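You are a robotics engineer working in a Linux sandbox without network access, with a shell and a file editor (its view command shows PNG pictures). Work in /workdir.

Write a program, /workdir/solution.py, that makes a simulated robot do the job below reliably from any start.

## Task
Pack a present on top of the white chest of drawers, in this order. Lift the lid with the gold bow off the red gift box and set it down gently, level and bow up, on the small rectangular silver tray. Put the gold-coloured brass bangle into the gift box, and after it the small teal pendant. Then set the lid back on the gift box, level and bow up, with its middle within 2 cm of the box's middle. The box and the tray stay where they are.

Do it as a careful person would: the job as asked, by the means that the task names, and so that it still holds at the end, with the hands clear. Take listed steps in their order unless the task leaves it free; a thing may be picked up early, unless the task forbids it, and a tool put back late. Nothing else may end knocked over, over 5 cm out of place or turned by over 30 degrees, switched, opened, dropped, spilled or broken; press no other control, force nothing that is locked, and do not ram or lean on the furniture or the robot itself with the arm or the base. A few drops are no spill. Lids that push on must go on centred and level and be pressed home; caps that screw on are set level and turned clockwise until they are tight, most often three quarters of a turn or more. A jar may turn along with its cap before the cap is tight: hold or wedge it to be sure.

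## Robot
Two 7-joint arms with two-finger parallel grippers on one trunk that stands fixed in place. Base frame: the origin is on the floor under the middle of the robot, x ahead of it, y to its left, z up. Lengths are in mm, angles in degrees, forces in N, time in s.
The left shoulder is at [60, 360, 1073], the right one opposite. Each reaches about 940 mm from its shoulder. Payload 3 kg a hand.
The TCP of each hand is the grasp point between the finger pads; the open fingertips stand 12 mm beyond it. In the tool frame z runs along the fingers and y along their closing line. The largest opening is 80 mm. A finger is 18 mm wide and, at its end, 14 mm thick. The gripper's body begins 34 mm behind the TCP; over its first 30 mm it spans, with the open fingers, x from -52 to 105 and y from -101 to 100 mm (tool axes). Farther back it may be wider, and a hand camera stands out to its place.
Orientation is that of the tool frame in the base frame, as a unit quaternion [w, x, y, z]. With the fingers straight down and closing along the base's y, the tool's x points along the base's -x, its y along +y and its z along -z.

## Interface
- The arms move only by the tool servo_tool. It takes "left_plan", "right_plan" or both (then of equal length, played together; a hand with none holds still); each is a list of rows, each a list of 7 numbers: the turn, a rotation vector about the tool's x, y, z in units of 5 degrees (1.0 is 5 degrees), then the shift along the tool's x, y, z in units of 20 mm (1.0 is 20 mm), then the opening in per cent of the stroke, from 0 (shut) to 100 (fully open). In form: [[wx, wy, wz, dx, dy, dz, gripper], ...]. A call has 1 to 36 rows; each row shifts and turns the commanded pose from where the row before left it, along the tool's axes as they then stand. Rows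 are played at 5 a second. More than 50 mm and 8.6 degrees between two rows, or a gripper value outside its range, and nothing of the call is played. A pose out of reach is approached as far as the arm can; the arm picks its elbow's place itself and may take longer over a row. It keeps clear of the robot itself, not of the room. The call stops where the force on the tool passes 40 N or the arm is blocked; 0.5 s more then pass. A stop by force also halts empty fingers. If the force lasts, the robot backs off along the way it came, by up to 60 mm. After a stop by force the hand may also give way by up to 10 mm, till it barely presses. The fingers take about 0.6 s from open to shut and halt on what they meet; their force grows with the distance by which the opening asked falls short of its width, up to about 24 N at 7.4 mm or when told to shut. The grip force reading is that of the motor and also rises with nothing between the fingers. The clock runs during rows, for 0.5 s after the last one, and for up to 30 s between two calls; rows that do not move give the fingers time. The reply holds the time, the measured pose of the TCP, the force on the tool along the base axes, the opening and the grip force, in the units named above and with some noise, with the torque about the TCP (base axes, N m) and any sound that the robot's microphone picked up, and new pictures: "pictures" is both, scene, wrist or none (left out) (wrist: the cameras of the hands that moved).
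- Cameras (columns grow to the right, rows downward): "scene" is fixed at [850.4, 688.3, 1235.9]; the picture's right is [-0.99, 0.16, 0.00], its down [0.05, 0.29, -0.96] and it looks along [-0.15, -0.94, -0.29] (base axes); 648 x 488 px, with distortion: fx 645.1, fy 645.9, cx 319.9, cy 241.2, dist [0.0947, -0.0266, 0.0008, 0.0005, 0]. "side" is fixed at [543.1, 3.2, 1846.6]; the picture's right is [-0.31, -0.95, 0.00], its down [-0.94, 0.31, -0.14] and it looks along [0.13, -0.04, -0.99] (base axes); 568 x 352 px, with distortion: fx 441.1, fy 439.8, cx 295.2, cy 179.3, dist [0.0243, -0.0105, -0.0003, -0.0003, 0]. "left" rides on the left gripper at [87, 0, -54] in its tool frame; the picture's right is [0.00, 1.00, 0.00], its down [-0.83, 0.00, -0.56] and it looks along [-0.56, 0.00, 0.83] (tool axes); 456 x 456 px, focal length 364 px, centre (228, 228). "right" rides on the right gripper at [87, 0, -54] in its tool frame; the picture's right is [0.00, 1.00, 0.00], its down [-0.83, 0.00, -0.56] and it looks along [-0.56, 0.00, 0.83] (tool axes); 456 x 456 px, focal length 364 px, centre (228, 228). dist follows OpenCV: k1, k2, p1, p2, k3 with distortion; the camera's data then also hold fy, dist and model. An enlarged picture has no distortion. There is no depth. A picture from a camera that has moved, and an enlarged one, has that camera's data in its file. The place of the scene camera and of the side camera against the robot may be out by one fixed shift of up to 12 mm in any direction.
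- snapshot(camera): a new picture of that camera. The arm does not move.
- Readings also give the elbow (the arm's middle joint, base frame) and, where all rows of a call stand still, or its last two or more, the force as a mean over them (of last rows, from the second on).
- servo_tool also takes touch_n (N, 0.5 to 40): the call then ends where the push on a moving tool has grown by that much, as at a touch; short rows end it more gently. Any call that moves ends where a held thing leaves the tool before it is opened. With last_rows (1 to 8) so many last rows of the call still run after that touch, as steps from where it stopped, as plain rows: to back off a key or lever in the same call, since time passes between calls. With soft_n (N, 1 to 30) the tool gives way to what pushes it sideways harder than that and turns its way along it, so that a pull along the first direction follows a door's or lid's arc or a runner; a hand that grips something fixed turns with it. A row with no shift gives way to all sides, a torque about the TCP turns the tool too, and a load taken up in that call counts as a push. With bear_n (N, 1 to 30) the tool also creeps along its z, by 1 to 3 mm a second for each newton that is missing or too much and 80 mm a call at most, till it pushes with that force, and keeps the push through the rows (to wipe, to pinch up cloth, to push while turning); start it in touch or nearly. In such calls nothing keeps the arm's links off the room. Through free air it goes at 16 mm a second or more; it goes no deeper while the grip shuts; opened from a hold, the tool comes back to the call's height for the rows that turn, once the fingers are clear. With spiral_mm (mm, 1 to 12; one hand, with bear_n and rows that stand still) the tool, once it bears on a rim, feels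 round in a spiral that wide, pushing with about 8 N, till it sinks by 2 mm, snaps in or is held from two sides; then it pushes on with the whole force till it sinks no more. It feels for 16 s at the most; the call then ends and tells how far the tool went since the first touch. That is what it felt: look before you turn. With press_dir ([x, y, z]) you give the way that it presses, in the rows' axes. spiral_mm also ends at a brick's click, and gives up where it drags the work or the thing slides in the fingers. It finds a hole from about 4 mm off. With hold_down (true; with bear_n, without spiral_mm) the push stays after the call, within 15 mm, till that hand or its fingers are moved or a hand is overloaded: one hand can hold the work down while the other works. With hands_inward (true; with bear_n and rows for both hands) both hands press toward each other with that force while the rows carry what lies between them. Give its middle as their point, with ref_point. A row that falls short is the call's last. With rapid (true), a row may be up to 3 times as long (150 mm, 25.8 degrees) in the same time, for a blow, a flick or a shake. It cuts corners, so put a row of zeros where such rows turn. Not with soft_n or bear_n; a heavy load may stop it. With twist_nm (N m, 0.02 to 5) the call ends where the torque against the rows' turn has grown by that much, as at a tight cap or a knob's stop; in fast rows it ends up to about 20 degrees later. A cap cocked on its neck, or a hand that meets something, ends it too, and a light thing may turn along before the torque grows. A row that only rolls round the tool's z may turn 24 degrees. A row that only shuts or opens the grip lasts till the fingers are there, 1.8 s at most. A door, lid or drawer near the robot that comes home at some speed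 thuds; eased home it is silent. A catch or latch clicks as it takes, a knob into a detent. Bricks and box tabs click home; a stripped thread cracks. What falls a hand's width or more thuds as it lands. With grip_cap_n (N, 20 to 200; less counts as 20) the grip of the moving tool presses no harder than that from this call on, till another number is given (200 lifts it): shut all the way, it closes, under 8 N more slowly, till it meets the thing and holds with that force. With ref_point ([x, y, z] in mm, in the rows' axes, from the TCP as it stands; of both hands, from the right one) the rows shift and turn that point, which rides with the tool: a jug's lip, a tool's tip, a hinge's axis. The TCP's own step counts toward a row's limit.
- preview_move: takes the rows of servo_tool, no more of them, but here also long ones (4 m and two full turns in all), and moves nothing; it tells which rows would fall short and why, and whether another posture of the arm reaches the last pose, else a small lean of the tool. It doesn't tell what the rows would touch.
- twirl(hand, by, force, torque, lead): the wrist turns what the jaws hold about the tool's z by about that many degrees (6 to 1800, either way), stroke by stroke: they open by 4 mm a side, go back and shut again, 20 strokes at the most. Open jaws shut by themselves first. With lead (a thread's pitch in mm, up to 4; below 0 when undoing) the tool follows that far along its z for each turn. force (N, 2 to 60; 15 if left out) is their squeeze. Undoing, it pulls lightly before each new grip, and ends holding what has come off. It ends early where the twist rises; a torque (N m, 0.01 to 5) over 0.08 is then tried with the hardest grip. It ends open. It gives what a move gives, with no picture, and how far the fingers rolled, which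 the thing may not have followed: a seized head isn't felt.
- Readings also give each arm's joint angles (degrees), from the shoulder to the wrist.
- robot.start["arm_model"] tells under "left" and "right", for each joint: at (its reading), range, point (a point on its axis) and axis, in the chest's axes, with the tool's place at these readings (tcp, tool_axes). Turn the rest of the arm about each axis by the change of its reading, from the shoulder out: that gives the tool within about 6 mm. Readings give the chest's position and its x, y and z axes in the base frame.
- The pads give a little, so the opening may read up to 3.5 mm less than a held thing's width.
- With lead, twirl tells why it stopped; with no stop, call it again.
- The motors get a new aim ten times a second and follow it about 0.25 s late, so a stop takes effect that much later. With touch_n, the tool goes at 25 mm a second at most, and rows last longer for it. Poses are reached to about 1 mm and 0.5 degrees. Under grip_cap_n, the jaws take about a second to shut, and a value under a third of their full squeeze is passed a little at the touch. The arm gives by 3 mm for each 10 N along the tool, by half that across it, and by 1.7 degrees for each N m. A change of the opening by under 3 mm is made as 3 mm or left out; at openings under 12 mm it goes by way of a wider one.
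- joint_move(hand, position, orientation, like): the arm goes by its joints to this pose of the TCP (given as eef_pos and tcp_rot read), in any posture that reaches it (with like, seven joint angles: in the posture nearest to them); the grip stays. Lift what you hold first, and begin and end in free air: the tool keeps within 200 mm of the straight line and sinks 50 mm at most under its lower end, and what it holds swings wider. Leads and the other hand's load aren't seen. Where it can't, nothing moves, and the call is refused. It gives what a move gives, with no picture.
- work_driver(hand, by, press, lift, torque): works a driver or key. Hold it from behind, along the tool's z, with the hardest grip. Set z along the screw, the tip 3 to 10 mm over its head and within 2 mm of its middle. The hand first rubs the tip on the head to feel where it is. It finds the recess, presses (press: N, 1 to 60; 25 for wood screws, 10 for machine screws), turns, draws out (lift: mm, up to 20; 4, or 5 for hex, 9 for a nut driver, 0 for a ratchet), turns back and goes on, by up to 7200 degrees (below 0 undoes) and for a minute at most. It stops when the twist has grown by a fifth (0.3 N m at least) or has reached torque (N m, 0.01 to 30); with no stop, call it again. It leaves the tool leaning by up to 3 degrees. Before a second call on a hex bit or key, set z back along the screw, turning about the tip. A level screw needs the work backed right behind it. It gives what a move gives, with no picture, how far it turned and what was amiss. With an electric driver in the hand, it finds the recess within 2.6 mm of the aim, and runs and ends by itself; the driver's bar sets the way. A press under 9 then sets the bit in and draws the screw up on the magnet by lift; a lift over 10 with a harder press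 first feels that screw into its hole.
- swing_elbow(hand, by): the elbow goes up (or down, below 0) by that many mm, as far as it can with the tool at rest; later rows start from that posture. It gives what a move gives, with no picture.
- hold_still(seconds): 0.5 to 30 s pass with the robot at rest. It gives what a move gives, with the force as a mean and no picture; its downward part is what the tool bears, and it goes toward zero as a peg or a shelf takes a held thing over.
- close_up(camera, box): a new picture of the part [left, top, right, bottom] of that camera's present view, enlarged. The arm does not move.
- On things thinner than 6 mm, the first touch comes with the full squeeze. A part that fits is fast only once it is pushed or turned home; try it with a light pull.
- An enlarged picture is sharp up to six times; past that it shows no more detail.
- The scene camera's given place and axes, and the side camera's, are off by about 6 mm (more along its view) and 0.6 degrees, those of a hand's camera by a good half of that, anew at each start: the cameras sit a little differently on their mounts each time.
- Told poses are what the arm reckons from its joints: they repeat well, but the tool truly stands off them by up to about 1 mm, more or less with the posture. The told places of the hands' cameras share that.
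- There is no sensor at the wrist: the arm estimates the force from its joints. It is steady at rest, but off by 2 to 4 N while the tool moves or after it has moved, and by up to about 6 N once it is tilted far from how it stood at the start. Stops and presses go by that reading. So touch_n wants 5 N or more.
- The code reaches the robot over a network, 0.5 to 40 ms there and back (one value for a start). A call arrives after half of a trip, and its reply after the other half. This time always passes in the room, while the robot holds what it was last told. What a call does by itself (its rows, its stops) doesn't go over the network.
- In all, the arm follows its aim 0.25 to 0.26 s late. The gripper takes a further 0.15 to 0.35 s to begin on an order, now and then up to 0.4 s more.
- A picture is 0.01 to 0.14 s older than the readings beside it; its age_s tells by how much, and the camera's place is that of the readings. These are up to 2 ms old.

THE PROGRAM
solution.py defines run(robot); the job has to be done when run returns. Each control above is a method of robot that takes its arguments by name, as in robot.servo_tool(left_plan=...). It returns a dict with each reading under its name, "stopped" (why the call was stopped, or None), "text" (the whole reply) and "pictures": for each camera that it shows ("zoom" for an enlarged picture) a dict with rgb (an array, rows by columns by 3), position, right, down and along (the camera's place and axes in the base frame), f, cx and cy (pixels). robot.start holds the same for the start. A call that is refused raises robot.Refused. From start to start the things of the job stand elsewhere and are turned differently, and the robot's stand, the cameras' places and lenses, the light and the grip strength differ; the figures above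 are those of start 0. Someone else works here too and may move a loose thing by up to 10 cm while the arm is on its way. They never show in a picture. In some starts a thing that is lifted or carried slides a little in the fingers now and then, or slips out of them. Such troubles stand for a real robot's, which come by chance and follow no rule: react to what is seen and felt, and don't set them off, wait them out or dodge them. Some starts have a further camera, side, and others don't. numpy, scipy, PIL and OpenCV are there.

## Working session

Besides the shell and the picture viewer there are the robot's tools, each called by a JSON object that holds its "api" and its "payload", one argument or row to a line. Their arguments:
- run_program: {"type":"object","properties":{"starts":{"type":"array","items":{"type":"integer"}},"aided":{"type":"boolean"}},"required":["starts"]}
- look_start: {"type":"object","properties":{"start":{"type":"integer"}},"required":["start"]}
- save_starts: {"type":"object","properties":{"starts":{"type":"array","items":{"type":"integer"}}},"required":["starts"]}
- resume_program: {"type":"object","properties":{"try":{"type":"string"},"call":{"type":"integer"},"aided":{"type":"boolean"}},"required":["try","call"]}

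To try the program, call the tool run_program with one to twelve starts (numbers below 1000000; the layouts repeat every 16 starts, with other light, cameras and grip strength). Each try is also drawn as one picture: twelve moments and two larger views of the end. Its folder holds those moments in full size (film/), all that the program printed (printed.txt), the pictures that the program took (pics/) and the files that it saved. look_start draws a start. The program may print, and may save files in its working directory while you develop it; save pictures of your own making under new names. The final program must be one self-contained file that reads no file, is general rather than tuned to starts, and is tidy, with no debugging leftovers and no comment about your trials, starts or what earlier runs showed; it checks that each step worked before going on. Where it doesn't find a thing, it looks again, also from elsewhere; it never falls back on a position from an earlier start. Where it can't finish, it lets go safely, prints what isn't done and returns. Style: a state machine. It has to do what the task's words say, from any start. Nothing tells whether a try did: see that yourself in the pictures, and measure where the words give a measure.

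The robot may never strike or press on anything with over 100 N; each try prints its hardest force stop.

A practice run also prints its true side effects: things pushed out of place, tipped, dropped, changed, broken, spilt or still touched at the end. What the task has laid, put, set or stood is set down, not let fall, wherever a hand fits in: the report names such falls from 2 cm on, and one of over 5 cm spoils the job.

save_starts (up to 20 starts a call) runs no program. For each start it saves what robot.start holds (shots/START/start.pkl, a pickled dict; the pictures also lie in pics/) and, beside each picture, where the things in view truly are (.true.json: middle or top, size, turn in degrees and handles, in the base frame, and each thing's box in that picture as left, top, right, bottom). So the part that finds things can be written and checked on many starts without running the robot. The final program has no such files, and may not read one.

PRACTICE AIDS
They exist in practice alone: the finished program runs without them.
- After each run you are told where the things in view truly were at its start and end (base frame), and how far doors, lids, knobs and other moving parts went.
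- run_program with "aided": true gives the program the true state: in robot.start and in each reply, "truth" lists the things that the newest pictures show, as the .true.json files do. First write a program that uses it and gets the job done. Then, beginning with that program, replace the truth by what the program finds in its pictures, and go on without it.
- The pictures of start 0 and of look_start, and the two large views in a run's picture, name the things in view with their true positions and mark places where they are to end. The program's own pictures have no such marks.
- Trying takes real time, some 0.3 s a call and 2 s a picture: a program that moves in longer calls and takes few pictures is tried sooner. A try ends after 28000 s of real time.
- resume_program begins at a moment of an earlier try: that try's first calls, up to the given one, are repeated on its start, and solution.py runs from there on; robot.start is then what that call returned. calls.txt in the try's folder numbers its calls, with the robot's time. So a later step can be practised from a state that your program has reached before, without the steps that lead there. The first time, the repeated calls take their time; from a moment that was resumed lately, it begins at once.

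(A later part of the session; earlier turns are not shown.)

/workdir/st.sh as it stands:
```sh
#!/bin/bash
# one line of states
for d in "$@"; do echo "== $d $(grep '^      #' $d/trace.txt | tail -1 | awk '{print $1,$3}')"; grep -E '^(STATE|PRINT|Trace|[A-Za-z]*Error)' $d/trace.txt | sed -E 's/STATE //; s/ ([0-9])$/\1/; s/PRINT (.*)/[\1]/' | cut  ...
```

{"api": "run_program", "payload": {
  "starts": [141,142,143,144,145,146,147,148,149,150,151,152]
}}

```text
start 141: the program ran to its end; ended at 202 s after 124 calls; force stops 0; side effects: none; picture: runs/033_start141/film.png
truly, at the start (base frame, mm): box lid middle [792.0, -25.0, 892.0], turned 180.0 degrees; silver tray top [674.0, 54.0, 864.0], turned 82.0 degrees; brass bangle middle [752.0, -139.0, 868.0], turned 161.0 degrees; gift box middle [792.0, -25.0, 876.0], turned 180.0 degrees; teal resin pendant middle [615.0, -93.0, 863.0], turned 138.0 degrees; rubber stamp middle [663.0, -250.0, 899.0], turned -90.0 degrees; ink pad middle [713.0, -370.0, 868.0], turned -90.0 degrees; bottom right small parts cabinet drawer middle [915.0, -146.0, 1160.0], slid to 0.0 (shut 0.0, open 125.0); pencil middle [883.0, -374.0, 949.0], turned -29.0 degrees; kitchen scale tare button middle [584.0, 275.0, 879.0], slid to -0.0 (shut 0.0, open 2.0); middle right small parts cabinet drawer middle [915.0, -146.0, 1257.0], slid to 0.0 (shut 0.0, open 125.0); bottom third small parts cabinet drawer middle [915.0, -49.0, 1160.0], slid to 0.0 (shut 0.0, open 125.0); pen middle [886.0, -405.0, 935.0], turned 29.0 degrees; marker pen middle [913.0, -373.0, 931.0], turned 17.0 degrees; bottom left small parts cabinet drawer middle [915.0, 145.0, 1160.0], slid to 0.0 (shut 0.0, open 125.0); middle left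 small parts cabinet drawer middle [915.0, 145.0, 1257.0], slid to 0.0 (shut 0.0, open 125.0)
truly, at the end (base frame, mm): box lid middle [793.0, -26.0, 892.0], turned -177.0 degrees; silver tray top [674.0, 54.0, 864.0], turned 82.0 degrees; brass bangle middle [792.0, -26.0, 872.0], turned 148.0 degrees; gift box middle [792.0, -26.0, 876.0], turned -177.0 degrees; teal resin pendant middle [787.0, -28.0, 867.0], turned 118.0 degrees; kitchen scale middle [670.0, 330.0, 869.0], turned -90.0 degrees; kitchen scale tare button middle [584.0, 275.0, 879.0], slid to -0.0 (shut 0.0, open 2.0); ink pad middle [713.0, -370.0, 868.0], turned -90.0 degrees; rubber stamp middle [663.0, -250.0, 899.0], turned -90.0 degrees; pencil middle [883.0, -374.0, 949.0], turned -29.0 degrees; pen middle [886.0, -405.0, 935.0], turned 29.0 degrees; pen middle [909.0, -418.0, 935.0], turned 91.0 degrees; marker pen middle [913.0, -373.0, 931.0], turned 17.0 degrees; pencil middle [938.0, -406.0, 949.0], turned 150.0 degrees; pen pot middle [910.0, -390.0, 909.0], turned -90.0 degrees; pen middle [935.0, -376.0, 935.0], turned -152.0 degrees
truly, parts that move: bottom right small parts cabinet drawer slides from 0 (shut) to 125 (open) mm: 0 at the start, 0 to 0 on the way, 0 at the end; kitchen scale tare button slides from 0 (shut) to 2 (open) mm: -0 at the start, -0 to -0 on the way, -0 at the end; middle right small parts cabinet drawer slides from 0 (shut) to 125 (open) mm: 0 at the start, 0 to 0 on the way, 0 at the end; bottom third small parts cabinet drawer slides from 0 (shut) to 125 (open) mm: 0 at the start, 0 to 0 on the way, 0 at the end; bottom left small parts cabinet drawer slides from 0 (shut) to 125 (open) mm: 0 at the start, 0 to 0 on the way, 0 at the end; middle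 left small parts cabinet drawer slides from 0 (shut) to 125 (open) mm: 0 at the start, 0 to 0 on the way, 0 at the end; top right small parts cabinet drawer slides from 0 (shut) to 125 (open) mm: 0 at the start, 0 to 0 on the way, 0 at the end; middle second small parts cabinet drawer slides from 0 (shut) to 125 (open) mm: 0 at the start, 0 to 0 on the way, 0 at the end
The present is packed.

start 142: the program ran to its end; ended at 203 s after 124 calls; force stops 0; side effects: none; picture: runs/033_start142/film.png
truly, at the start (base frame, mm): box lid middle [849.0, 13.0, 892.0], turned -180.0 degrees; silver tray top [756.0, 163.0, 864.0], turned 90.0 degrees; brass bangle middle [872.0, 118.0, 868.0], turned 1.0 degrees; gift box middle [849.0, 13.0, 876.0], turned -180.0 degrees; teal resin pendant middle [701.0, -42.0, 863.0], turned 17.0 degrees; kitchen scale tare button middle [684.0, 275.0, 879.0], slid to -0.0 (shut 0.0, open 2.0); rubber stamp middle [720.0, -212.0, 899.0], turned -90.0 degrees; silver display tray middle [756.0, 163.0, 864.0], turned 90.0 degrees; kitchen scale middle [770.0, 330.0, 869.0], turned -90.0 degrees; ink pad middle [770.0, -332.0, 868.0], turned -90.0 degrees; bottom left small parts cabinet drawer middle [1015.0, 146.0, 1160.0], slid to 0.0 (shut 0.0, open 125.0); middle left small parts cabinet drawer middle [1015.0, 146.0, 1257.0], slid to 0.0 (shut 0.0, open 125.0)
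truly, at the end (base frame, mm): box lid middle [850.0, 12.0, 892.0], turned -178.0 degrees; silver tray top [756.0, 163.0, 864.0], turned 90.0 degrees; brass bangle middle [854.0, 10.0, 872.0], turned -23.0 degrees; gift box middle [851.0, 12.0, 876.0], turned -178.0 degrees; teal resin pendant middle [848.0, 14.0, 867.0], turned 45.0 degrees; kitchen scale tare button middle [684.0, 275.0, 879.0], slid to -0.0 (shut 0.0, open 2.0); ink pad middle [770.0, -332.0, 868.0], turned -90.0 degrees; kitchen scale middle [770.0, 330.0, 869.0], turned -90.0 degrees; rubber stamp middle [720.0, -212.0, 899.0], turned -90.0 degrees
truly, parts that move: kitchen scale tare button slides from 0 (shut) to 2 (open) mm: -0 at the start, -0 to -0 on the way, -0 at the end; bottom left small parts cabinet drawer slides from 0 (shut) to 125 (open) mm: 0 at the start, 0 to 0 on the way, 0 at the end; middle left small parts cabinet drawer slides from 0 (shut) to 125 (open) mm: 0 at the start, 0 to 0 on the way, 0 at the end; top left small parts cabinet drawer slides from 0 (shut) to 125 (open) mm: 0 at the start, 0 to 0 on the way, 0 at the end; middle second small parts cabinet drawer slides from 0 (shut) to 125 (open) mm: 0 at the start, 0 to 0 on the way, 0 at the end; bottom second small parts cabinet drawer slides from 0 (shut) to 125 (open) mm: 0 at the start, 0 to 0 on the way, 0 at the end; top second small parts cabinet drawer slides from 0 (shut) to 125 (open) mm: 0 at the start, 0 to 0 on the way, 0 at the end; middle third small parts cabinet drawer slides from 0 (shut) to 125 (open) mm: 0 at the start, 0 to 0 on the way, 0 at the end
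The present is packed.

start 143: the program ran to its end; ended at 236 s after 136 calls; force stops 0; side effects: none; picture: runs/033_start143/film.png
truly, at the start (base frame, mm): box lid middle [848.0, -75.0, 892.0], turned 180.0 degrees; silver tray top [644.0, 58.0, 864.0], turned 56.0 degrees; brass bangle middle [954.0, -328.0, 868.0], turned 112.0 degrees; gift box middle [848.0, -75.0, 876.0], turned 180.0 degrees; teal resin pendant middle [631.0, -100.0, 863.0], turned 10.0 degrees; kitchen scale tare button middle [634.0, 225.0, 879.0], slid to -0.0 (shut 0.0, open 2.0); silver display tray middle [644.0, 58.0, 864.0], turned 56.0 degrees; kitchen scale middle [720.0, 280.0, 869.0], turned -90.0 degrees; rubber stamp middle [719.0, -300.0, 899.0], turned -90.0 degrees
truly, at the end (base frame, mm): box lid middle [848.0, -79.0, 892.0], turned -177.0 degrees; silver tray top [644.0, 58.0, 864.0], turned 56.0 degrees; brass bangle middle [848.0, -77.0, 872.0], turned 101.0 degrees; gift box middle [848.0, -79.0, 876.0], turned -178.0 degrees; teal resin pendant middle [844.0, -76.0, 867.0], turned 65.0 degrees; rubber stamp middle [719.0, -300.0, 899.0], turned -90.0 degrees; ink pad middle [769.0, -420.0, 868.0], turned -90.0 degrees; kitchen scale tare button middle [634.0, 225.0, 879.0], slid to -0.0 (shut 0.0, open 2.0); kitchen scale middle [720.0, 280.0, 869.0], turned -90.0 degrees; pencil middle [933.0, -424.0, 949.0], turned -29.0 degrees; pen middle [936.0, -455.0, 935.0], turned 29.0 degrees
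truly, parts that move: kitchen scale tare button slides from 0 (shut) to 2 (open) mm: -0 at the start, -0 to -0 on the way, -0 at the end; bottom left small parts cabinet drawer slides from 0 (shut) to 125 (open) mm: 0 at the start, 0 to 0 on the way, 0 at the end; middle left small parts cabinet drawer slides from 0 (shut) to 125 (open) mm: 0 at the start, 0 to 0 on the way, 0 at the end; bottom right small parts cabinet drawer slides from 0 (shut) to 125 (open) mm: 0 at the start, 0 to 0 on the way, 0 at the end; middle right small parts cabinet drawer slides from 0 (shut) to 125 (open) mm: 0 at the start, 0 to 0 on the way, 0 at the end; bottom third small parts cabinet drawer slides from 0 (shut) to 125 (open) mm: 0 at the start, 0 to 0 on the way, 0 at the end; top right small parts cabinet drawer slides from 0 (shut) to 125 (open) mm: 0 at the start, 0 to 0 on the way, 0 at the end; middle third small parts cabinet drawer slides from 0 (shut) to 125 (open) mm: 0 at the start, 0 to 0 on the way, 0 at the end
The present is packed.

start 144: the program ran to its end; ended at 231 s after 141 calls; force stops 0; side effects: none; picture: runs/033_start144/film.png
truly, at the start (base frame, mm): box lid middle [832.0, -75.0, 892.0], turned -180.0 degrees; silver tray top [903.0, 53.0, 864.0], turned -2.0 degrees; brass bangle middle [630.0, -103.0, 868.0], turned 165.0 degrees; gift box middle [832.0, -75.0, 876.0], turned -180.0 degrees; teal resin pendant middle [905.0, -279.0, 863.0], turned 108.0 degrees; kitchen scale tare button middle [634.0, 225.0, 879.0], slid to -0.0 (shut 0.0, open 2.0); rubber stamp middle [704.0, -300.0, 899.0], turned -90.0 degrees; kitchen scale middle [720.0, 280.0, 869.0], turned -90.0 degrees; ink pad middle [754.0, -420.0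, 868.0], turned -90.0 degrees; bottom left small parts cabinet drawer middle [965.0, 96.0, 1160.0], slid to 0.0 (shut 0.0, open 125.0); middle left small parts cabinet drawer middle [965.0, 96.0, 1257.0], slid to 0.0 (shut 0.0, open 125.0)
truly, at the end (base frame, mm): box lid middle [834.0, -80.0, 892.0], turned -180.0 degrees; silver tray top [903.0, 53.0, 864.0], turned -2.0 degrees; brass bangle middle [836.0, -80.0, 872.0], turned 163.0 degrees; teal resin pendant middle [831.0, -80.0, 867.0], turned 110.0 degrees; rubber stamp middle [704.0, -300.0, 899.0], turned -90.0 degrees; ink pad middle [754.0, -420.0, 868.0], turned -90.0 degrees; kitchen scale tare button middle [634.0, 225.0, 879.0], slid to -0.0 (shut 0.0, open 2.0); kitchen scale middle [720.0, 280.0, 869.0], turned -90.0 degrees; pencil middle [933.0, -424.0, 949.0], turned -29.0 degrees; pen middle [936.0, -455.0, 935.0], turned 29.0 degrees
truly, parts that move: kitchen scale tare button slides from 0 (shut) to 2 (open) mm: -0 at the start, -0 to -0 on the way, -0 at the end; bottom left small parts cabinet drawer slides from 0 (shut) to 125 (open) mm: 0 at the start, 0 to 0 on the way, 0 at the end; middle left small parts cabinet drawer slides from 0 (shut) to 125 (open) mm: 0 at the start, 0 to 0 on the way, 0 at the end; bottom right small parts cabinet drawer slides from 0 (shut) to 125 (open) mm: 0 at the start, 0 to 0 on the way, 0 at the end; middle right small parts cabinet drawer slides from 0 (shut) to 125 (open) mm: 0 at the start, 0 to 0 on the way, 0 at the end; bottom third small parts cabinet drawer slides from 0 (shut) to 125 (open) mm: 0 at the start, 0 to 0 on the way, 0 at the end; top right small parts cabinet drawer slides from 0 (shut) to 125 (open) mm: 0 at the start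, 0 to 0 on the way, 0 at the end; middle third small parts cabinet drawer slides from 0 (shut) to 125 (open) mm: 0 at the start, 0 to 0 on the way, 0 at the end
Setback: the lid stopped short of its seat
The present is packed.

start 145: the program ran to its end; ended at 258 s after 149 calls; force stops 0; side effects: none; picture: runs/033_start145/film.png
truly, at the start (base frame, mm): box lid middle [907.0, -75.0, 892.0], turned -180.0 degrees; silver tray top [644.0, 74.0, 864.0], turned -37.0 degrees; brass bangle middle [984.0, -263.0, 868.0], turned 80.0 degrees; gift box middle [907.0, -75.0, 876.0], turned -180.0 degrees; teal resin pendant middle [620.0, -223.0, 863.0], turned 163.0 degrees; silver display tray middle [644.0, 74.0, 864.0], turned -37.0 degrees; kitchen scale tare button middle [634.0, 225.0, 879.0], slid to -0.0 (shut 0.0, open 2.0); rubber stamp middle [779.0, -300.0, 899.0], turned -90.0 degrees; ink pad middle [829.0, -420.0, 868.0], turned -90.0 degrees; kitchen scale middle [720.0, 280.0, 869.0], turned -90.0 degrees; bottom right small parts cabinet drawer middle [965.0, -196.0, 1160.0], slid to 0.0 (shut 0.0, open 125.0)
truly, at the end (base frame, mm): box lid middle [906.0, -79.0, 892.0], turned 180.0 degrees; silver tray top [644.0, 74.0, 864.0], turned -37.0 degrees; brass bangle middle [903.0, -77.0, 872.0], turned 71.0 degrees; gift box middle [906.0, -79.0, 876.0], turned 180.0 degrees; teal resin pendant middle [904.0, -80.0, 867.0], turned -120.0 degrees; kitchen scale tare button middle [634.0, 225.0, 879.0], slid to -0.0 (shut 0.0, open 2.0); kitchen scale middle [720.0, 280.0, 869.0], turned -90.0 degrees; rubber stamp middle [779.0, -300.0, 899.0], turned -90.0 degrees; ink pad middle [829.0, -420.0, 868.0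], turned -90.0 degrees; pencil middle [933.0, -424.0, 949.0], turned -29.0 degrees; pen middle [936.0, -455.0, 935.0], turned 29.0 degrees
truly, parts that move: kitchen scale tare button slides from 0 (shut) to 2 (open) mm: -0 at the start, -0 to -0 on the way, -0 at the end; bottom right small parts cabinet drawer slides from 0 (shut) to 125 (open) mm: 0 at the start, 0 to 0 on the way, 0 at the end; bottom left small parts cabinet drawer slides from 0 (shut) to 125 (open) mm: 0 at the start, 0 to 0 on the way, 0 at the end; middle left small parts cabinet drawer slides from 0 (shut) to 125 (open) mm: 0 at the start, 0 to 0 on the way, 0 at the end; middle right small parts cabinet drawer slides from 0 (shut) to 125 (open) mm: 0 at the start, 0 to 0 on the way, 0 at the end; bottom third small parts cabinet drawer slides from 0 (shut) to 125 (open) mm: 0 at the start, 0 to 0 on the way, 0 at the end; top right small parts cabinet drawer slides from 0 (shut) to 125 (open) mm: 0 at the start, 0 to 0 on the way, 0 at the end; middle third small parts cabinet drawer slides from 0 (shut) to 125 (open) mm: 0 at the start, 0 to 0 on the way, 0 at the end
The present is packed.

start 146: the program ran to its end; ended at 206 s after 128 calls; force stops 0; side effects: none; picture: runs/033_start146/film.png
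truly, at the start (base frame, mm): box lid middle [836.0, -25.0, 892.0], turned -180.0 degrees; silver tray top [683.0, 119.0, 864.0], turned -23.0 degrees; brass bangle middle [811.0, -250.0, 868.0], turned 14.0 degrees; gift box middle [836.0, -25.0, 876.0], turned -180.0 degrees; teal resin pendant middle [653.0, -174.0, 863.0], turned -12.0 degrees; silver display tray middle [683.0, 119.0, 864.0], turned -23.0 degrees; kitchen scale tare button middle [584.0, 275.0, 879.0], slid to -0.0 (shut 0.0, open 2.0); bottom left small parts cabinet drawer middle [915.0, 146.0, 1160.0], slid to 0.0 (shut 0.0, open 125.0); rubber stamp middle [707.0, -250.0, 899.0], turned -90.0 degrees; bottom second small parts cabinet drawer middle [915.0, 49.0, 1160.0], slid to 0.0 (shut 0.0, open 125.0); middle left small parts cabinet drawer middle [915.0, 146.0, 1257.0], slid to 0.0 (shut 0.0, open 125.0); kitchen scale middle [670.0, 330.0, 869.0], turned -90.0 degrees; middle second small parts cabinet drawer middle [915.0, 49.0, 1257.0], slid to 0.0 (shut 0.0, open 125.0); ink pad middle [757.0, -370.0, 868.0], turned -90.0 degrees; bottom third small parts cabinet drawer middle [915.0, -48.0, 1160.0], slid to 0.0 (shut 0.0, open 125.0); top left small parts cabinet drawer middle [915.0, 146.0, 1354.0], slid to 0.0 (shut 0.0, open 125.0)
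truly, at the end (base frame, mm): box lid middle [838.0, -25.0, 892.0], turned -179.0 degrees; silver tray top [683.0, 119.0, 864.0], turned -23.0 degrees; brass bangle middle [841.0, -26.0, 872.0], turned 68.0 degrees; gift box middle [838.0, -26.0, 876.0], turned -179.0 degrees; teal resin pendant middle [837.0, -23.0, 867.0], turned 43.0 degrees; kitchen scale middle [670.0, 330.0, 869.0], turned -90.0 degrees; ink pad middle [757.0, -370.0, 868.0], turned -90.0 degrees; rubber stamp middle [707.0, -250.0, 899.0], turned -90.0 degrees; pencil middle [883.0, -374.0, 949.0], turned -29.0 degrees; pen middle [886.0, -405.0, 935.0], turned 29.0 degrees; pen middle [909.0, -418.0, 935.0], turned 91.0 degrees; marker pen middle [913.0, -373.0, 931.0], turned 17.0 degrees; pencil middle [938.0, -405.0, 949.0], turned 150.0 degrees; pen pot middle [911.0, -390.0, 909.0], turned -90.0 degrees; pen middle [935.0, -376.0, 935.0], turned -152.0 degrees
truly, parts that move: kitchen scale tare button slides from 0 (shut) to 2 (open) mm: -0 at the start, -0 to -0 on the way, -0 at the end; bottom left small parts cabinet drawer slides from 0 (shut) to 125 (open) mm: 0 at the start, 0 to 0 on the way, 0 at the end; bottom second small parts cabinet drawer slides from 0 (shut) to 125 (open) mm: 0 at the start, 0 to 0 on the way, 0 at the end; middle left small parts cabinet drawer slides from 0 (shut) to 125 (open) mm: 0 at the start, 0 to 0 on the way, 0 at the end; middle second small parts cabinet drawer slides from 0 (shut) to 125 (open) mm: 0 at the start, 0 to 0 on the way, 0 at the end; bottom third small parts cabinet drawer slides from 0 (shut) to 125 (open) mm: 0 at the start, 0 to 0 on the way, 0 at the end; top left small parts cabinet drawer slides from 0 (shut) to 125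 (open) mm: 0 at the start, 0 to 0 on the way, 0 at the end; bottom right small parts cabinet drawer slides from 0 (shut) to 125 (open) mm: 0 at the start, 0 to 0 on the way, 0 at the end
The present is packed.

start 147: the program ran to its end; ended at 275 s after 178 calls; force stops 0; side effects: none; picture: runs/033_start147/film.png
truly, at the start (base frame, mm): box lid middle [799.0, -73.0, 892.0], turned 180.0 degrees; silver tray top [749.0, 65.0, 864.0], turned -170.0 degrees; brass bangle middle [834.0, -181.0, 868.0], turned -166.0 degrees; gift box middle [799.0, -73.0, 876.0], turned 180.0 degrees; teal resin pendant middle [668.0, -106.0, 863.0], turned -39.0 degrees; kitchen scale tare button middle [634.0, 175.0, 879.0], slid to -0.0 (shut 0.0, open 2.0); rubber stamp middle [670.0, -298.0, 899.0], turned -90.0 degrees; kitchen scale middle [720.0, 230.0, 869.0], turned -90.0 degrees; silver display tray middle [749.0, 65.0, 864.0], turned -170.0 degrees; ink pad middle [720.0, -418.0, 868.0], turned -90.0 degrees
truly, at the end (base frame, mm): box lid middle [801.0, -74.0, 892.0], turned -179.0 degrees; silver tray top [749.0, 65.0, 864.0], turned -170.0 degrees; brass bangle middle [802.0, -75.0, 872.0], turned 165.0 degrees; gift box middle [800.0, -74.0, 876.0], turned -179.0 degrees; teal resin pendant middle [805.0, -74.0, 867.0], turned -80.0 degrees; ink pad middle [720.0, -418.0, 868.0], turned -90.0 degrees; rubber stamp middle [670.0, -298.0, 899.0], turned -90.0 degrees; kitchen scale middle [720.0, 230.0, 869.0], turned -90.0 degrees; kitchen scale tare button middle [634.0, 175.0, 879.0], slid to -0.0 (shut 0.0, open 2.0); pencil middle [933.0, -474.0, 949.0], turned -29.0 degrees; pen middle [936.0, -505.0, 935.0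], turned 29.0 degrees
truly, parts that move: kitchen scale tare button slides from 0 (shut) to 2 (open) mm: -0 at the start, -0 to -0 on the way, -0 at the end; bottom right small parts cabinet drawer slides from 0 (shut) to 125 (open) mm: 0 at the start, 0 to 0 on the way, 0 at the end; middle right small parts cabinet drawer slides from 0 (shut) to 125 (open) mm: 0 at the start, 0 to 0 on the way, 0 at the end; bottom third small parts cabinet drawer slides from 0 (shut) to 125 (open) mm: 0 at the start, 0 to 0 on the way, 0 at the end; middle third small parts cabinet drawer slides from 0 (shut) to 125 (open) mm: 0 at the start, 0 to 0 on the way, 0 at the end; top right small parts cabinet drawer slides from 0 (shut) to 125 (open) mm: 0 at the start, 0 to 0 on the way, 0 at the end; top third small parts cabinet drawer slides from 0 (shut) to 125 (open) mm: 0 at the start, 0 to 0 on the way, 0 at the end; middle left small parts cabinet drawer slides from 0 (shut) to 125 (open) mm: 0 at the start, 0 to 0 on the way, 0 at the end
The present is packed.

start 148: the program ran to its end; ended at 204 s after 126 calls; force stops 0; side effects: none; picture: runs/033_start148/film.png
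truly, at the start (base frame, mm): box lid middle [799.0, 13.0, 892.0], turned -180.0 degrees; silver tray top [669.0, 15.0, 864.0], turned 172.0 degrees; brass bangle middle [770.0, -165.0, 868.0], turned 148.0 degrees; gift box middle [799.0, 13.0, 876.0], turned -180.0 degrees; teal resin pendant middle [687.0, 123.0, 863.0], turned 6.0 degrees; kitchen scale tare button middle [634.0, 275.0, 879.0], slid to -0.0 (shut 0.0, open 2.0); rubber stamp middle [670.0, -212.0, 899.0], turned -90.0 degrees; ink pad middle [720.0, -332.0, 868.0], turned -90.0 degrees; bottom right small parts cabinet drawer middle [965.0, -145.0, 1160.0], slid to 0.0 (shut 0.0, open 125.0); middle right small parts cabinet drawer middle [965.0, -145.0, 1257.0], slid to 0.0 (shut 0.0, open 125.0); kitchen scale middle [720.0, 330.0, 869.0], turned -90.0 degrees; silver display tray middle [669.0, 15.0, 864.0], turned 172.0 degrees; bottom third small parts cabinet drawer middle [965.0, -48.0, 1160.0], slid to 0.0 (shut 0.0, open 125.0); middle third small parts cabinet drawer middle [965.0, -48.0, 1257.0], slid to 0.0 (shut 0.0, open 125.0); pencil middle [933.0, -374.0, 949.0], turned -29.0 degrees; pen middle [936.0, -405.0, 935.0], turned 29.0 degrees
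truly, at the end (base frame, mm): box lid middle [799.0, 11.0, 892.0], turned -179.0 degrees; silver tray top [669.0, 15.0, 864.0], turned 172.0 degrees; brass bangle middle [800.0, 10.0, 872.0], turned 149.0 degrees; gift box middle [800.0, 10.0, 876.0], turned -179.0 degrees; teal resin pendant middle [797.0, 11.0, 867.0], turned 66.0 degrees; kitchen scale tare button middle [634.0, 275.0, 879.0], slid to -0.0 (shut 0.0, open 2.0); ink pad middle [720.0, -332.0, 868.0], turned -90.0 degrees; kitchen scale middle [720.0, 330.0, 869.0], turned -90.0 degrees; rubber stamp middle [670.0, -212.0, 899.0], turned -90.0 degrees; pencil middle [933.0, -374.0, 949.0], turned -29.0 degrees; pen middle [936.0, -405.0, 935.0], turned 29.0 degrees
truly, parts that move: kitchen scale tare button slides from 0 (shut) to 2 (open) mm: -0 at the start, -0 to -0 on the way, -0 at the end; bottom right small parts cabinet drawer slides from 0 (shut) to 125 (open) mm: 0 at the start, 0 to 0 on the way, 0 at the end; middle right small parts cabinet drawer slides from 0 (shut) to 125 (open) mm: 0 at the start, 0 to 0 on the way, 0 at the end; bottom third small parts cabinet drawer slides from 0 (shut) to 125 (open) mm: 0 at the start, 0 to 0 on the way, 0 at the end; middle third small parts cabinet drawer slides from 0 (shut) to 125 (open) mm: 0 at the start, 0 to 0 on the way, 0 at the end; bottom left small parts cabinet drawer slides from 0 (shut) to 125 (open) mm: 0 at the start, 0 to 0 on the way, 0 at the end; middle left small parts cabinet drawer slides from 0 (shut) to 125 (open) mm: 0 at the start, 0 to 0 on the way, 0 at the end; middle second small parts cabinet drawer slides from 0 (shut) to 125 (open) mm: 0 at the start, 0 to 0 on the way, 0 at the end
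The present is packed.

start 149: the program ran to its end; ended at 230 s after 144 calls; force stops 0; side effects: none; picture: runs/033_start149/film.png
truly, at the start (base frame, mm): box lid middle [849.0, 10.0, 892.0], turned -180.0 degrees; silver tray top [704.0, 122.0, 864.0], turned 171.0 degrees; brass bangle middle [653.0, -27.0, 868.0], turned -62.0 degrees; gift box middle [849.0, 10.0, 876.0], turned 180.0 degrees; teal resin pendant middle [733.0, -119.0, 863.0], turned -165.0 degrees; rubber stamp middle [720.0, -215.0, 899.0], turned -90.0 degrees; kitchen scale tare button middle [684.0, 275.0, 879.0], slid to -0.0 (shut 0.0, open 2.0); ink pad middle [770.0, -335.0, 868.0], turned -90.0 degrees; silver display tray middle [704.0, 122.0, 864.0], turned 171.0 degrees; kitchen scale middle [770.0, 330.0, 869.0], turned -90.0 degrees
truly, at the end (base frame, mm): box lid middle [849.0, 12.0, 892.0], turned 180.0 degrees; silver tray top [704.0, 122.0, 864.0], turned 171.0 degrees; brass bangle middle [850.0, 10.0, 872.0], turned -76.0 degrees; gift box middle [849.0, 12.0, 876.0], turned -180.0 degrees; teal resin pendant middle [851.0, 7.0, 867.0], turned -144.0 degrees; kitchen scale tare button middle [684.0, 275.0, 879.0], slid to -0.0 (shut 0.0, open 2.0); ink pad middle [770.0, -335.0, 868.0], turned -90.0 degrees; kitchen scale middle [770.0, 330.0, 869.0], turned -90.0 degrees; rubber stamp middle [720.0, -215.0, 899.0], turned -90.0 degrees
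truly, parts that move: kitchen scale tare button slides from 0 (shut) to 2 (open) mm: -0 at the start, -0 to -0 on the way, -0 at the end; middle left small parts cabinet drawer slides from 0 (shut) to 125 (open) mm: 0 at the start, 0 to 0 on the way, 0 at the end; bottom left small parts cabinet drawer slides from 0 (shut) to 125 (open) mm: 0 at the start, 0 to 0 on the way, 0 at the end; top left small parts cabinet drawer slides from 0 (shut) to 125 (open) mm: 0 at the start, 0 to 0 on the way, 0 at the end; middle second small parts cabinet drawer slides from 0 (shut) to 125 (open) mm: 0 at the start, 0 to 0 on the way, 0 at the end; bottom second small parts cabinet drawer slides from 0 (shut) to 125 (open) mm: 0 at the start, 0 to 0 on the way, 0 at the end; top second small parts cabinet drawer slides from 0 (shut) to 125 (open) mm: 0 at the start, 0 to 0 on the way, 0 at the end; middle third small parts cabinet drawer slides from 0 (shut) to 125 (open) mm: 0 at the start, 0 to 0 on the way, 0 at the end
Setback: stopped in row 2 (left hand): the held thing left the tool; the commanded pose is now the measured one
Lost the pendant
The present is packed.

start 150: the program ran to its end; ended at 258 s after 155 calls; force stops 0; side effects: none; picture: runs/033_start150/film.png
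truly, at the start (base frame, mm): box lid middle [807.0, -25.0, 892.0], turned 180.0 degrees; silver tray top [889.0, 117.0, 864.0], turned 100.0 degrees; brass bangle middle [937.0, -270.0, 868.0], turned -102.0 degrees; gift box middle [807.0, -25.0, 876.0], turned 180.0 degrees; teal resin pendant middle [630.0, 21.0, 863.0], turned 42.0 degrees; kitchen scale tare button middle [584.0, 275.0, 879.0], slid to -0.0 (shut 0.0, open 2.0); rubber stamp middle [679.0, -250.0, 899.0], turned -90.0 degrees; kitchen scale middle [670.0, 330.0, 869.0], turned -90.0 degrees; ink pad middle [729.0, -370.0, 868.0], turned -90.0 degrees; pencil middle [883.0, -374.0, 949.0], turned -29.0 degrees; pen middle [886.0, -405.0, 935.0], turned 29.0 degrees; bottom left small parts cabinet drawer middle [915.0, 145.0, 1160.0], slid to 0.0 (shut 0.0, open 125.0); bottom right small parts cabinet drawer middle [915.0, -146.0, 1160.0], slid to 0.0 (shut 0.0, open 125.0); middle left small parts cabinet drawer middle [915.0, 145.0, 1257.0], slid to 0.0 (shut 0.0, open 125.0); marker pen middle [913.0, -373.0, 931.0], turned 17.0 degrees; pen middle [909.0, -418.0, 935.0], turned 91.0 degrees
truly, at the end (base frame, mm): box lid middle [807.0, -29.0, 892.0], turned -176.0 degrees; silver tray top [889.0, 117.0, 864.0], turned 100.0 degrees; brass bangle middle [809.0, -27.0, 872.0], turned -76.0 degrees; gift box middle [808.0, -29.0, 876.0], turned -175.0 degrees; teal resin pendant middle [804.0, -25.0, 867.0], turned 66.0 degrees; kitchen scale middle [670.0, 330.0, 869.0], turned -90.0 degrees; kitchen scale tare button middle [584.0, 275.0, 879.0], slid to -0.0 (shut 0.0, open 2.0); ink pad middle [729.0, -370.0, 868.0], turned -90.0 degrees; rubber stamp middle [679.0, -250.0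, 899.0], turned -90.0 degrees; pencil middle [883.0, -374.0, 949.0], turned -29.0 degrees; pen middle [886.0, -405.0, 935.0], turned 29.0 degrees; pen middle [909.0, -418.0, 935.0], turned 91.0 degrees; marker pen middle [913.0, -373.0, 931.0], turned 17.0 degrees; pencil middle [938.0, -406.0, 949.0], turned 150.0 degrees; pen pot middle [910.0, -390.0, 909.0], turned -90.0 degrees; pen middle [935.0, -376.0, 935.0], turned -152.0 degrees
truly, parts that move: kitchen scale tare button slides from 0 (shut) to 2 (open) mm: -0 at the start, -0 to -0 on the way, -0 at the end; bottom left small parts cabinet drawer slides from 0 (shut) to 125 (open) mm: 0 at the start, 0 to 0 on the way, 0 at the end; bottom right small parts cabinet drawer slides from 0 (shut) to 125 (open) mm: 0 at the start, 0 to 0 on the way, 0 at the end; middle left small parts cabinet drawer slides from 0 (shut) to 125 (open) mm: 0 at the start, 0 to 0 on the way, 0 at the end; bottom second small parts cabinet drawer slides from 0 (shut) to 125 (open) mm: 0 at the start, 0 to 0 on the way, 0 at the end; middle second small parts cabinet drawer slides from 0 (shut) to 125 (open) mm: 0 at the start, 0 to 0 on the way, 0 at the end; middle right small parts cabinet drawer slides from 0 (shut) to 125 (open) mm: 0 at the start, 0 to 0 on the way, 0 at the end; top right small parts cabinet drawer slides from 0 (shut) to 125 (open) mm: 0 at the start, 0 to 0 on the way, 0 at the end
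The present is packed.

start 151: the program ran to its end; ended at 207 s after 124 calls; force stops 0; side effects: none; picture: runs/033_start151/film.png
truly, at the start (base frame, mm): box lid middle [853.0, -125.0, 892.0], turned -180.0 degrees; silver tray top [675.0, -78.0, 864.0], turned -5.0 degrees; brass bangle middle [856.0, -277.0, 868.0], turned 55.0 degrees; gift box middle [853.0, -125.0, 876.0], turned -180.0 degrees; teal resin pendant middle [633.0, -179.0, 863.0], turned -166.0 degrees; kitchen scale tare button middle [634.0, 175.0, 879.0], slid to -0.0 (shut 0.0, open 2.0); kitchen scale middle [720.0, 230.0, 869.0], turned -90.0 degrees; rubber stamp middle [724.0, -350.0, 899.0], turned -90.0 degrees; silver display tray middle [675.0, -78.0, 864.0], turned -5.0 degrees; ink pad middle [774.0, -470.0, 868.0], turned -90.0 degrees; bottom left small parts cabinet drawer middle [965.0, 45.0, 1160.0], slid to 0.0 (shut 0.0, open 125.0); silver hook clasp middle [955.0, 39.0, 1230.0], turned -30.0 degrees; middle left small parts cabinet drawer middle [965.0, 45.0, 1257.0], slid to 0.0 (shut 0.0, open 125.0); bottom right small parts cabinet drawer middle [965.0, -246.0, 1160.0], slid to 0.0 (shut 0.0, open 125.0)
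truly, at the end (base frame, mm): box lid middle [852.0, -125.0, 892.0], turned 180.0 degrees; silver tray top [675.0, -78.0, 864.0], turned -5.0 degrees; brass bangle middle [854.0, -124.0, 872.0], turned 67.0 degrees; gift box middle [853.0, -125.0, 876.0], turned 180.0 degrees; teal resin pendant middle [856.0, -126.0, 867.0], turned -91.0 degrees; rubber stamp middle [724.0, -350.0, 899.0], turned -90.0 degrees; ink pad middle [774.0, -470.0, 868.0], turned -90.0 degrees; kitchen scale middle [720.0, 230.0, 869.0], turned -90.0 degrees; kitchen scale tare button middle [634.0, 175.0, 879.0], slid to -0.0 (shut 0.0, open 2.0); pencil middle [933.0, -474.0, 949.0], turned -29.0 degrees; pen middle [936.0, -505.0, 935.0], turned 29.0 degrees
truly, parts that move: kitchen scale tare button slides from 0 (shut) to 2 (open) mm: -0 at the start, -0 to -0 on the way, -0 at the end; bottom left small parts cabinet drawer slides from 0 (shut) to 125 (open) mm: 0 at the start, 0 to 0 on the way, 0 at the end; middle left small parts cabinet drawer slides from 0 (shut) to 125 (open) mm: 0 at the start, 0 to 0 on the way, 0 at the end; bottom right small parts cabinet drawer slides from 0 (shut) to 125 (open) mm: 0 at the start, 0 to 0 on the way, 0 at the end; middle right small parts cabinet drawer slides from 0 (shut) to 125 (open) mm: 0 at the start, 0 to 0 on the way, 0 at the end; bottom third small parts cabinet drawer slides from 0 (shut) to 125 (open) mm: 0 at the start, 0 to 0 on the way, 0 at the end; middle third small parts cabinet drawer slides from 0 (shut) to 125 (open) mm: 0 at the start, 0 to 0 on the way, 0 at the end; top right small parts cabinet drawer slides from 0 (shut) to 125 (open) mm: 0 at the start, 0 to 0 on the way, 0 at the end
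The present is packed.

start 152: the program ran to its end; ended at 224 s after 134 calls; force stops 0; side effects: none; picture: runs/033_start152/film.png
truly, at the start (base frame, mm): box lid middle [906.0, -75.0, 892.0], turned 180.0 degrees; silver tray top [773.0, 36.0, 864.0], turned 113.0 degrees; brass bangle middle [699.0, -156.0, 868.0], turned -147.0 degrees; gift box middle [906.0, -75.0, 876.0], turned 180.0 degrees; teal resin pendant middle [595.0, -45.0, 863.0], turned 125.0 degrees; kitchen scale tare button middle [634.0, 225.0, 879.0], slid to -0.0 (shut 0.0, open 2.0); kitchen scale middle [720.0, 280.0, 869.0], turned -90.0 degrees; rubber stamp middle [777.0, -300.0, 899.0], turned -90.0 degrees; silver display tray middle [773.0, 36.0, 864.0], turned 113.0 degrees
truly, at the end (base frame, mm): box lid middle [906.0, -75.0, 892.0], turned -178.0 degrees; silver tray top [773.0, 36.0, 864.0], turned 113.0 degrees; brass bangle middle [906.0, -76.0, 872.0], turned -141.0 degrees; gift box middle [907.0, -75.0, 876.0], turned -178.0 degrees; teal resin pendant middle [902.0, -77.0, 867.0], turned 136.0 degrees; kitchen scale tare button middle [634.0, 225.0, 879.0], slid to -0.0 (shut 0.0, open 2.0); kitchen scale middle [720.0, 280.0, 869.0], turned -90.0 degrees; rubber stamp middle [777.0, -300.0, 899.0], turned -90.0 degrees; ink pad middle [827.0, -420.0, 868.0], turned -90.0 degrees
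truly, parts that move: kitchen scale tare button slides from 0 (shut) to 2 (open) mm: -0 at the start, -0 to -0 on the way, -0 at the end; bottom left small parts cabinet drawer slides from 0 (shut) to 125 (open) mm: 0 at the start, 0 to 0 on the way, 0 at the end; middle left small parts cabinet drawer slides from 0 (shut) to 125 (open) mm: 0 at the start, 0 to 0 on the way, 0 at the end; bottom right small parts cabinet drawer slides from 0 (shut) to 125 (open) mm: 0 at the start, 0 to 0 on the way, 0 at the end; middle right small parts cabinet drawer slides from 0 (shut) to 125 (open) mm: 0 at the start, 0 to 0 on the way, 0 at the end; bottom third small parts cabinet drawer slides from 0 (shut) to 125 (open) mm: 0 at the start, 0 to 0 on the way, 0 at the end; middle third small parts cabinet drawer slides from 0 (shut) to 125 (open) mm: 0 at the start, 0 to 0 on the way, 0 at the end; top left small parts cabinet drawer slides from 0 (shut) to 125 (open) mm: 0 at the start, 0 to 0 on the way, 0 at the end
The present is packed.
```

```bash
cd /workdir && cp -r src v/src_033 && for r in runs/033_start14{3,4,5,7,9} runs/033_start15{0,2}; do ./st.sh $r | sed 's/approach\(.\) grasp. pick_up. /G\1 /g; s/carry\(.\) set_down. check. choose./P\1/g' | cut -c1-600; done; grep -h box_is_gone runs/033*/trace.txt | awk '{print $2,$(NF-1),$NF}' | paste -s
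```

```text
== runs/033_start143 #136 t=236
survey0 choose0 G0 leave_box0 P0 approach1 draw_nearer1 choose1 G1 P1 G2 P2 G3 P3 finish3 [The present is packed.] 
== runs/033_start144 #141 t=231
survey0 choose0 G0 leave_box0 P0 G1 P1 G2 P2 G3 carry3 set_down3 [Setback: the lid stopped short of its seat] recover3 P3 finish3 [The present is packed.] 
== runs/033_start145 #149 t=258
survey0 choose0 G0 leave_box0 P0 approach1 draw_nearer1 choose1 approach1 draw_nearer1 choose1 G1 P1 G2 P2 G3 P3 finish3 [The present is packed.] 
== runs/033_start147 #178 t=275
survey0 choose0 G0 leave_box0 P0 G1 P1 G2 P2 G3 P3 G0 leave_box0 P0 approach1 choose1 G3 P3 finish3 [The present is packed.] 
== runs/033_start149 #144 t=230
survey0 choose0 G0 leave_box0 P0 G1 P1 G2 carry2 [Setback: stopped in row 2 (left hand): the held thing left the tool; the commanded pose is now the measured o recover2 [Lost the pendant] search2 choose2 G2 P2 G3 P3 finish3 [The present is packed.] 
== runs/033_start150 #155 t=258
survey0 choose0 G0 leave_box0 P0 approach1 choose1 approach1 draw_nearer1 choose1 G1 P1 G2 P2 G3 P3 finish3 [The present is packed.] 
== runs/033_start152 #134 t=224
survey0 choose0 G0 leave_box0 P0 G1 P1 approach2 choose2 G2 P2 G3 P3 finish3 [The present is packed.] 
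False 1.00 0.46	False 1.00 0.43	False 1.00 0.46	False 1.00 0.39	False 1.00 0.37	False 1.00 0.44	False 1.00 0.46	False 1.00 0.42	False 1.00 0.46	False 1.00 0.43	False 1.00 0.35	False 1.00 0.44	False 1.00 0.39
```

```bash
cd /workdir && grep -v "^      #" runs/033_start147/trace.txt | awk '/STATE check 1/{f=1} f' | cut -c1-190 | grep -v "still_held\|STATE pick\|STATE grasp" | head -60
```

```text
STATE check 1
    locate box -> [802.0, -73.3, 860.0] yaw 0.9 tilt 0.0   nfit 2 [802.0, -73.3, 860.5] yaw 0.9 tilt 0.0 1.00 1.00 | [802.0, -73.3, 860.5] yaw 0.9 tilt 0.0 1.00 1.00
    locate bangle -> [803.5, -75.1, 864.0] yaw -28.8 tilt 0.0   nfit 2 [804.3, -75.3, 866.7] yaw -34.9 tilt 3.2 0.82 1.00 | [803.5, -75.1, 864.7] yaw -33.1 tilt 0.0 0.82 1.00
    locate bangle -> [803.5, -75.1, 864.0] yaw -28.8 tilt 0.0   nfit 2 [804.3, -75.3, 866.7] yaw -27.3 tilt 3.2 0.80 1.00 | [803.5, -75.1, 864.7] yaw -25.8 tilt 0.0 0.84 1.00
STATE choose 1
    plan pendant right score 33 lean 15 head 16
STATE approach 2
    locate pendant -> [667.7, -109.2, 860.0] yaw 51.4 tilt 0.0   nfit 2 [667.7, -109.2, 859.7] yaw 48.9 tilt 0.0 1.00 1.00 | [667.7, -109.2, 859.9] yaw 51.4 tilt 0.0 1.00 1.00
    locate pendant -> [667.8, -108.6, 860.0] yaw 51.5 tilt 0.0   nfit 2 [667.6, -108.7, 859.6] yaw 53.8 tilt 0.0 1.00 1.00 | [667.8, -108.6, 859.9] yaw 56.5 tilt 0.0 1.00 1.00
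STATE carry 2
    locate box -> [801.7, -73.2, 860.0] yaw 0.8 tilt 0.0   nfit 2 [801.7, -73.2, 860.1] yaw 0.8 tilt 0.0 1.00 0.74 | [801.7, -73.2, 860.1] yaw 0.8 tilt 0.0 1.00 0.74
    locate bangle -> [803.3, -75.1, 864.0] yaw -28.8 tilt 0.0   nfit 2 [803.1, -75.1, 864.2] yaw -28.2 tilt 1.6 0.94 0.99 | [803.3, -75.1, 864.2] yaw -28.3 tilt 0.0 0.97 1.00
STATE set_down 2
STATE check 2
    locate box -> [802.1, -73.3, 860.0] yaw 1.0 tilt 0.0   nfit 2 [802.1, -73.3, 860.3] yaw 1.0 tilt 0.0 1.00 1.00 | [802.1, -73.3, 860.3] yaw 1.0 tilt 0.0 1.00 1.00
    locate bangle -> [804.2, -75.9, 864.0] yaw -28.8 tilt 0.0   nfit 2 [804.1, -75.7, 865.3] yaw -30.7 tilt 3.2 0.86 1.00 | [804.2, -75.9, 864.8] yaw -30.2 tilt 0.0 0.84 1.00
    locate pendant -> [802.9, -74.9, 864.0] yaw 12.9 tilt 0.0   nfit 2 [802.7, -74.8, 862.3] yaw 11.4 tilt 0.3 0.97 1.00 | [802.9, -74.9, 863.8] yaw 12.9 tilt 0.0 0.97 1.00
    locate pendant -> [802.9, -74.9, 864.0] yaw 8.6 tilt 0.0   nfit 2 [802.7, -74.8, 862.0] yaw 12.1 tilt 0.0 0.97 1.00 | [802.9, -74.9, 863.8] yaw 13.6 tilt 0.0 0.95 1.00
STATE choose 2
    plan lid right score 36 lean 15 head 31
STATE approach 3
    locate lid -> [752.0, 62.9, 869.0] yaw 28.0 tilt 0.0   nfit 2 [752.1, 62.9, 869.0] yaw 28.0 tilt 0.3 0.73 1.00 | [752.0, 62.9, 869.1] yaw 28.0 tilt 0.0 0.73 1.00
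    locate lid -> [751.1, 63.1, 869.0] yaw 27.9 tilt 0.0   nfit 2 [751.3, 62.8, 867.6] yaw 27.9 tilt 2.6 0.72 0.73 | [751.1, 63.1, 868.8] yaw 27.9 tilt 0.0 0.63 0.72
STATE carry 3
    locate box -> [801.6, -73.0, 860.0] yaw 0.9 tilt 0.0   nfit 2 [801.6, -73.0, 860.5] yaw 0.9 tilt 0.0 1.00 0.47 | [801.6, -73.0, 860.5] yaw 0.9 tilt 0.0 1.00 0.47
    locate bangle -> [803.8, -75.2, 876.5] yaw -28.9 tilt 0.8   nfit 2 [803.8, -75.2, 876.5] yaw -26.3 tilt 0.8 0.87 0.47 | [803.5, -75.2, 864.4] yaw -26.4 tilt 0.0 0.81 0.50
    locate pendant -> [803.1, -74.5, 864.0] yaw -85.4 tilt 0.0   nfit 2 [803.0, -74.5, 864.6] yaw 9.3 tilt 0.0 0.90 0.62 | [803.1, -74.5, 864.0] yaw 9.6 tilt 0.0 0.90 0.62
STATE set_down 3
STATE check 3
    locate lid -> [801.3, -72.4, 866.0] yaw 1.3 tilt 0.0   nfit 2 [801.3, -72.4, 865.7] yaw 1.4 tilt 0.2 0.79 1.00 | [801.3, -72.4, 865.8] yaw 1.3 tilt 0.0 0.79 1.00
STATE choose 3
    plan lid right score 29 lean 30 head 5
STATE approach 0
    locate lid -> [801.3, -72.3, 866.0] yaw 1.3 tilt 0.0   nfit 2 [801.4, -72.4, 865.9] yaw 1.3 tilt 0.3 0.82 1.00 | [801.3, -72.3, 866.0] yaw 1.3 tilt 0.0 0.82 1.00
    locate lid -> [801.4, -72.2, 866.0] yaw 1.2 tilt 0.0   nfit 2 [801.3, -72.3, 865.9] yaw 1.3 tilt 0.2 0.73 0.71 | [801.4, -72.2, 865.9] yaw 1.2 tilt 0.0 0.73 0.71
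STATE leave_box 0
    box_is_gone False nfit 1 [801.9, -73.5, 860.5] yaw 0.8 tilt 0.0 1.00 0.42
STATE carry 0
STATE set_down 0
STATE check 0
    locate lid -> [752.1, 62.2, 869.0] yaw 27.3 tilt 0.0   nfit 2 [752.0, 62.2, 869.4] yaw 27.3 tilt 0.3 0.75 0.99 | [752.1, 62.2, 869.3] yaw 27.3 tilt 0.0 0.75 0.99
STATE choose 0
    plan bangle right score 26 lean 14 head 16
STATE approach 1
    locate bangle -> [804.2, -75.3, 864.0] yaw -28.8 tilt 0.0   nfit 2 [804.2, -75.3, 865.4] yaw -28.1 tilt 3.0 0.88 1.00 | [804.2, -75.3, 864.6] yaw -30.0 tilt 0.0 0.83 1.00
    locate bangle -> [803.1, -75.2, 864.0] yaw -28.9 tilt 0.0   nfit 2 [803.0, -75.4, 863.0] yaw -28.0 tilt 1.0 0.77 0.76 | [803.1, -75.2, 864.0] yaw -28.4 tilt 0.0 0.76 0.75
STATE choose 1
    plan lid right score 37 lean 15 head 31
STATE approach 3
    locate lid -> [752.1, 61.7, 869.0] yaw 27.2 tilt 0.0   nfit 2 [752.2, 61.7, 869.0] yaw 27.2 tilt 0.3 0.72 1.00 | [752.1, 61.7, 869.0] yaw 27.2 tilt 0.0 0.71 1.00
    locate lid -> [751.4, 61.5, 869.0] yaw 27.3 tilt 0.0   nfit 26 [770.4, 23.8, 871.3] yaw 70.2 tilt 2.6 0.00 0.71 | [770.4, 23.8, 860.0] yaw 70.2 tilt 0.0 0.00 0.73
STATE carry 3
    locate box -> [801.2, -74.0, 860.0] yaw 0.8 tilt 0.0   nfit 2 [801.2, -74.0, 860.4] yaw 0.8 tilt 0.0 1.00 0.47 | [801.2, -74.0, 860.4] yaw 0.8 tilt 0.0 1.00 0.47
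    locate bangle -> [803.2, -75.7, 864.0] yaw -28.8 tilt 0.0   nfit 2 [803.2, -75.0, 869.6] yaw -28.7 tilt 3.0 0.91 0.48 | [803.2, -75.7, 864.5] yaw -28.2 tilt 0.0 0.82 0.50
    locate pendant -> [802.7, -75.0, 864.0] yaw -96.5 tilt 0.0   nfit 2 [802.7, -75.0, 864.1] yaw -81.7 tilt 0.0 0.90 0.59 | [802.7, -75.0, 864.0] yaw -81.5 tilt 0.0 0.90 0.61
STATE set_down 3
STATE check 3
    locate lid -> [802.5, -74.3, 866.0] yaw 0.8 tilt 0.0   nfit 2 [802.6, -74.4, 865.7] yaw 0.8 tilt 0.2 0.79 1.00 | [802.5, -74.3, 865.8] yaw 0.8 tilt 0.0 0.79 1.00
STATE choose 3
STATE finish 3
```

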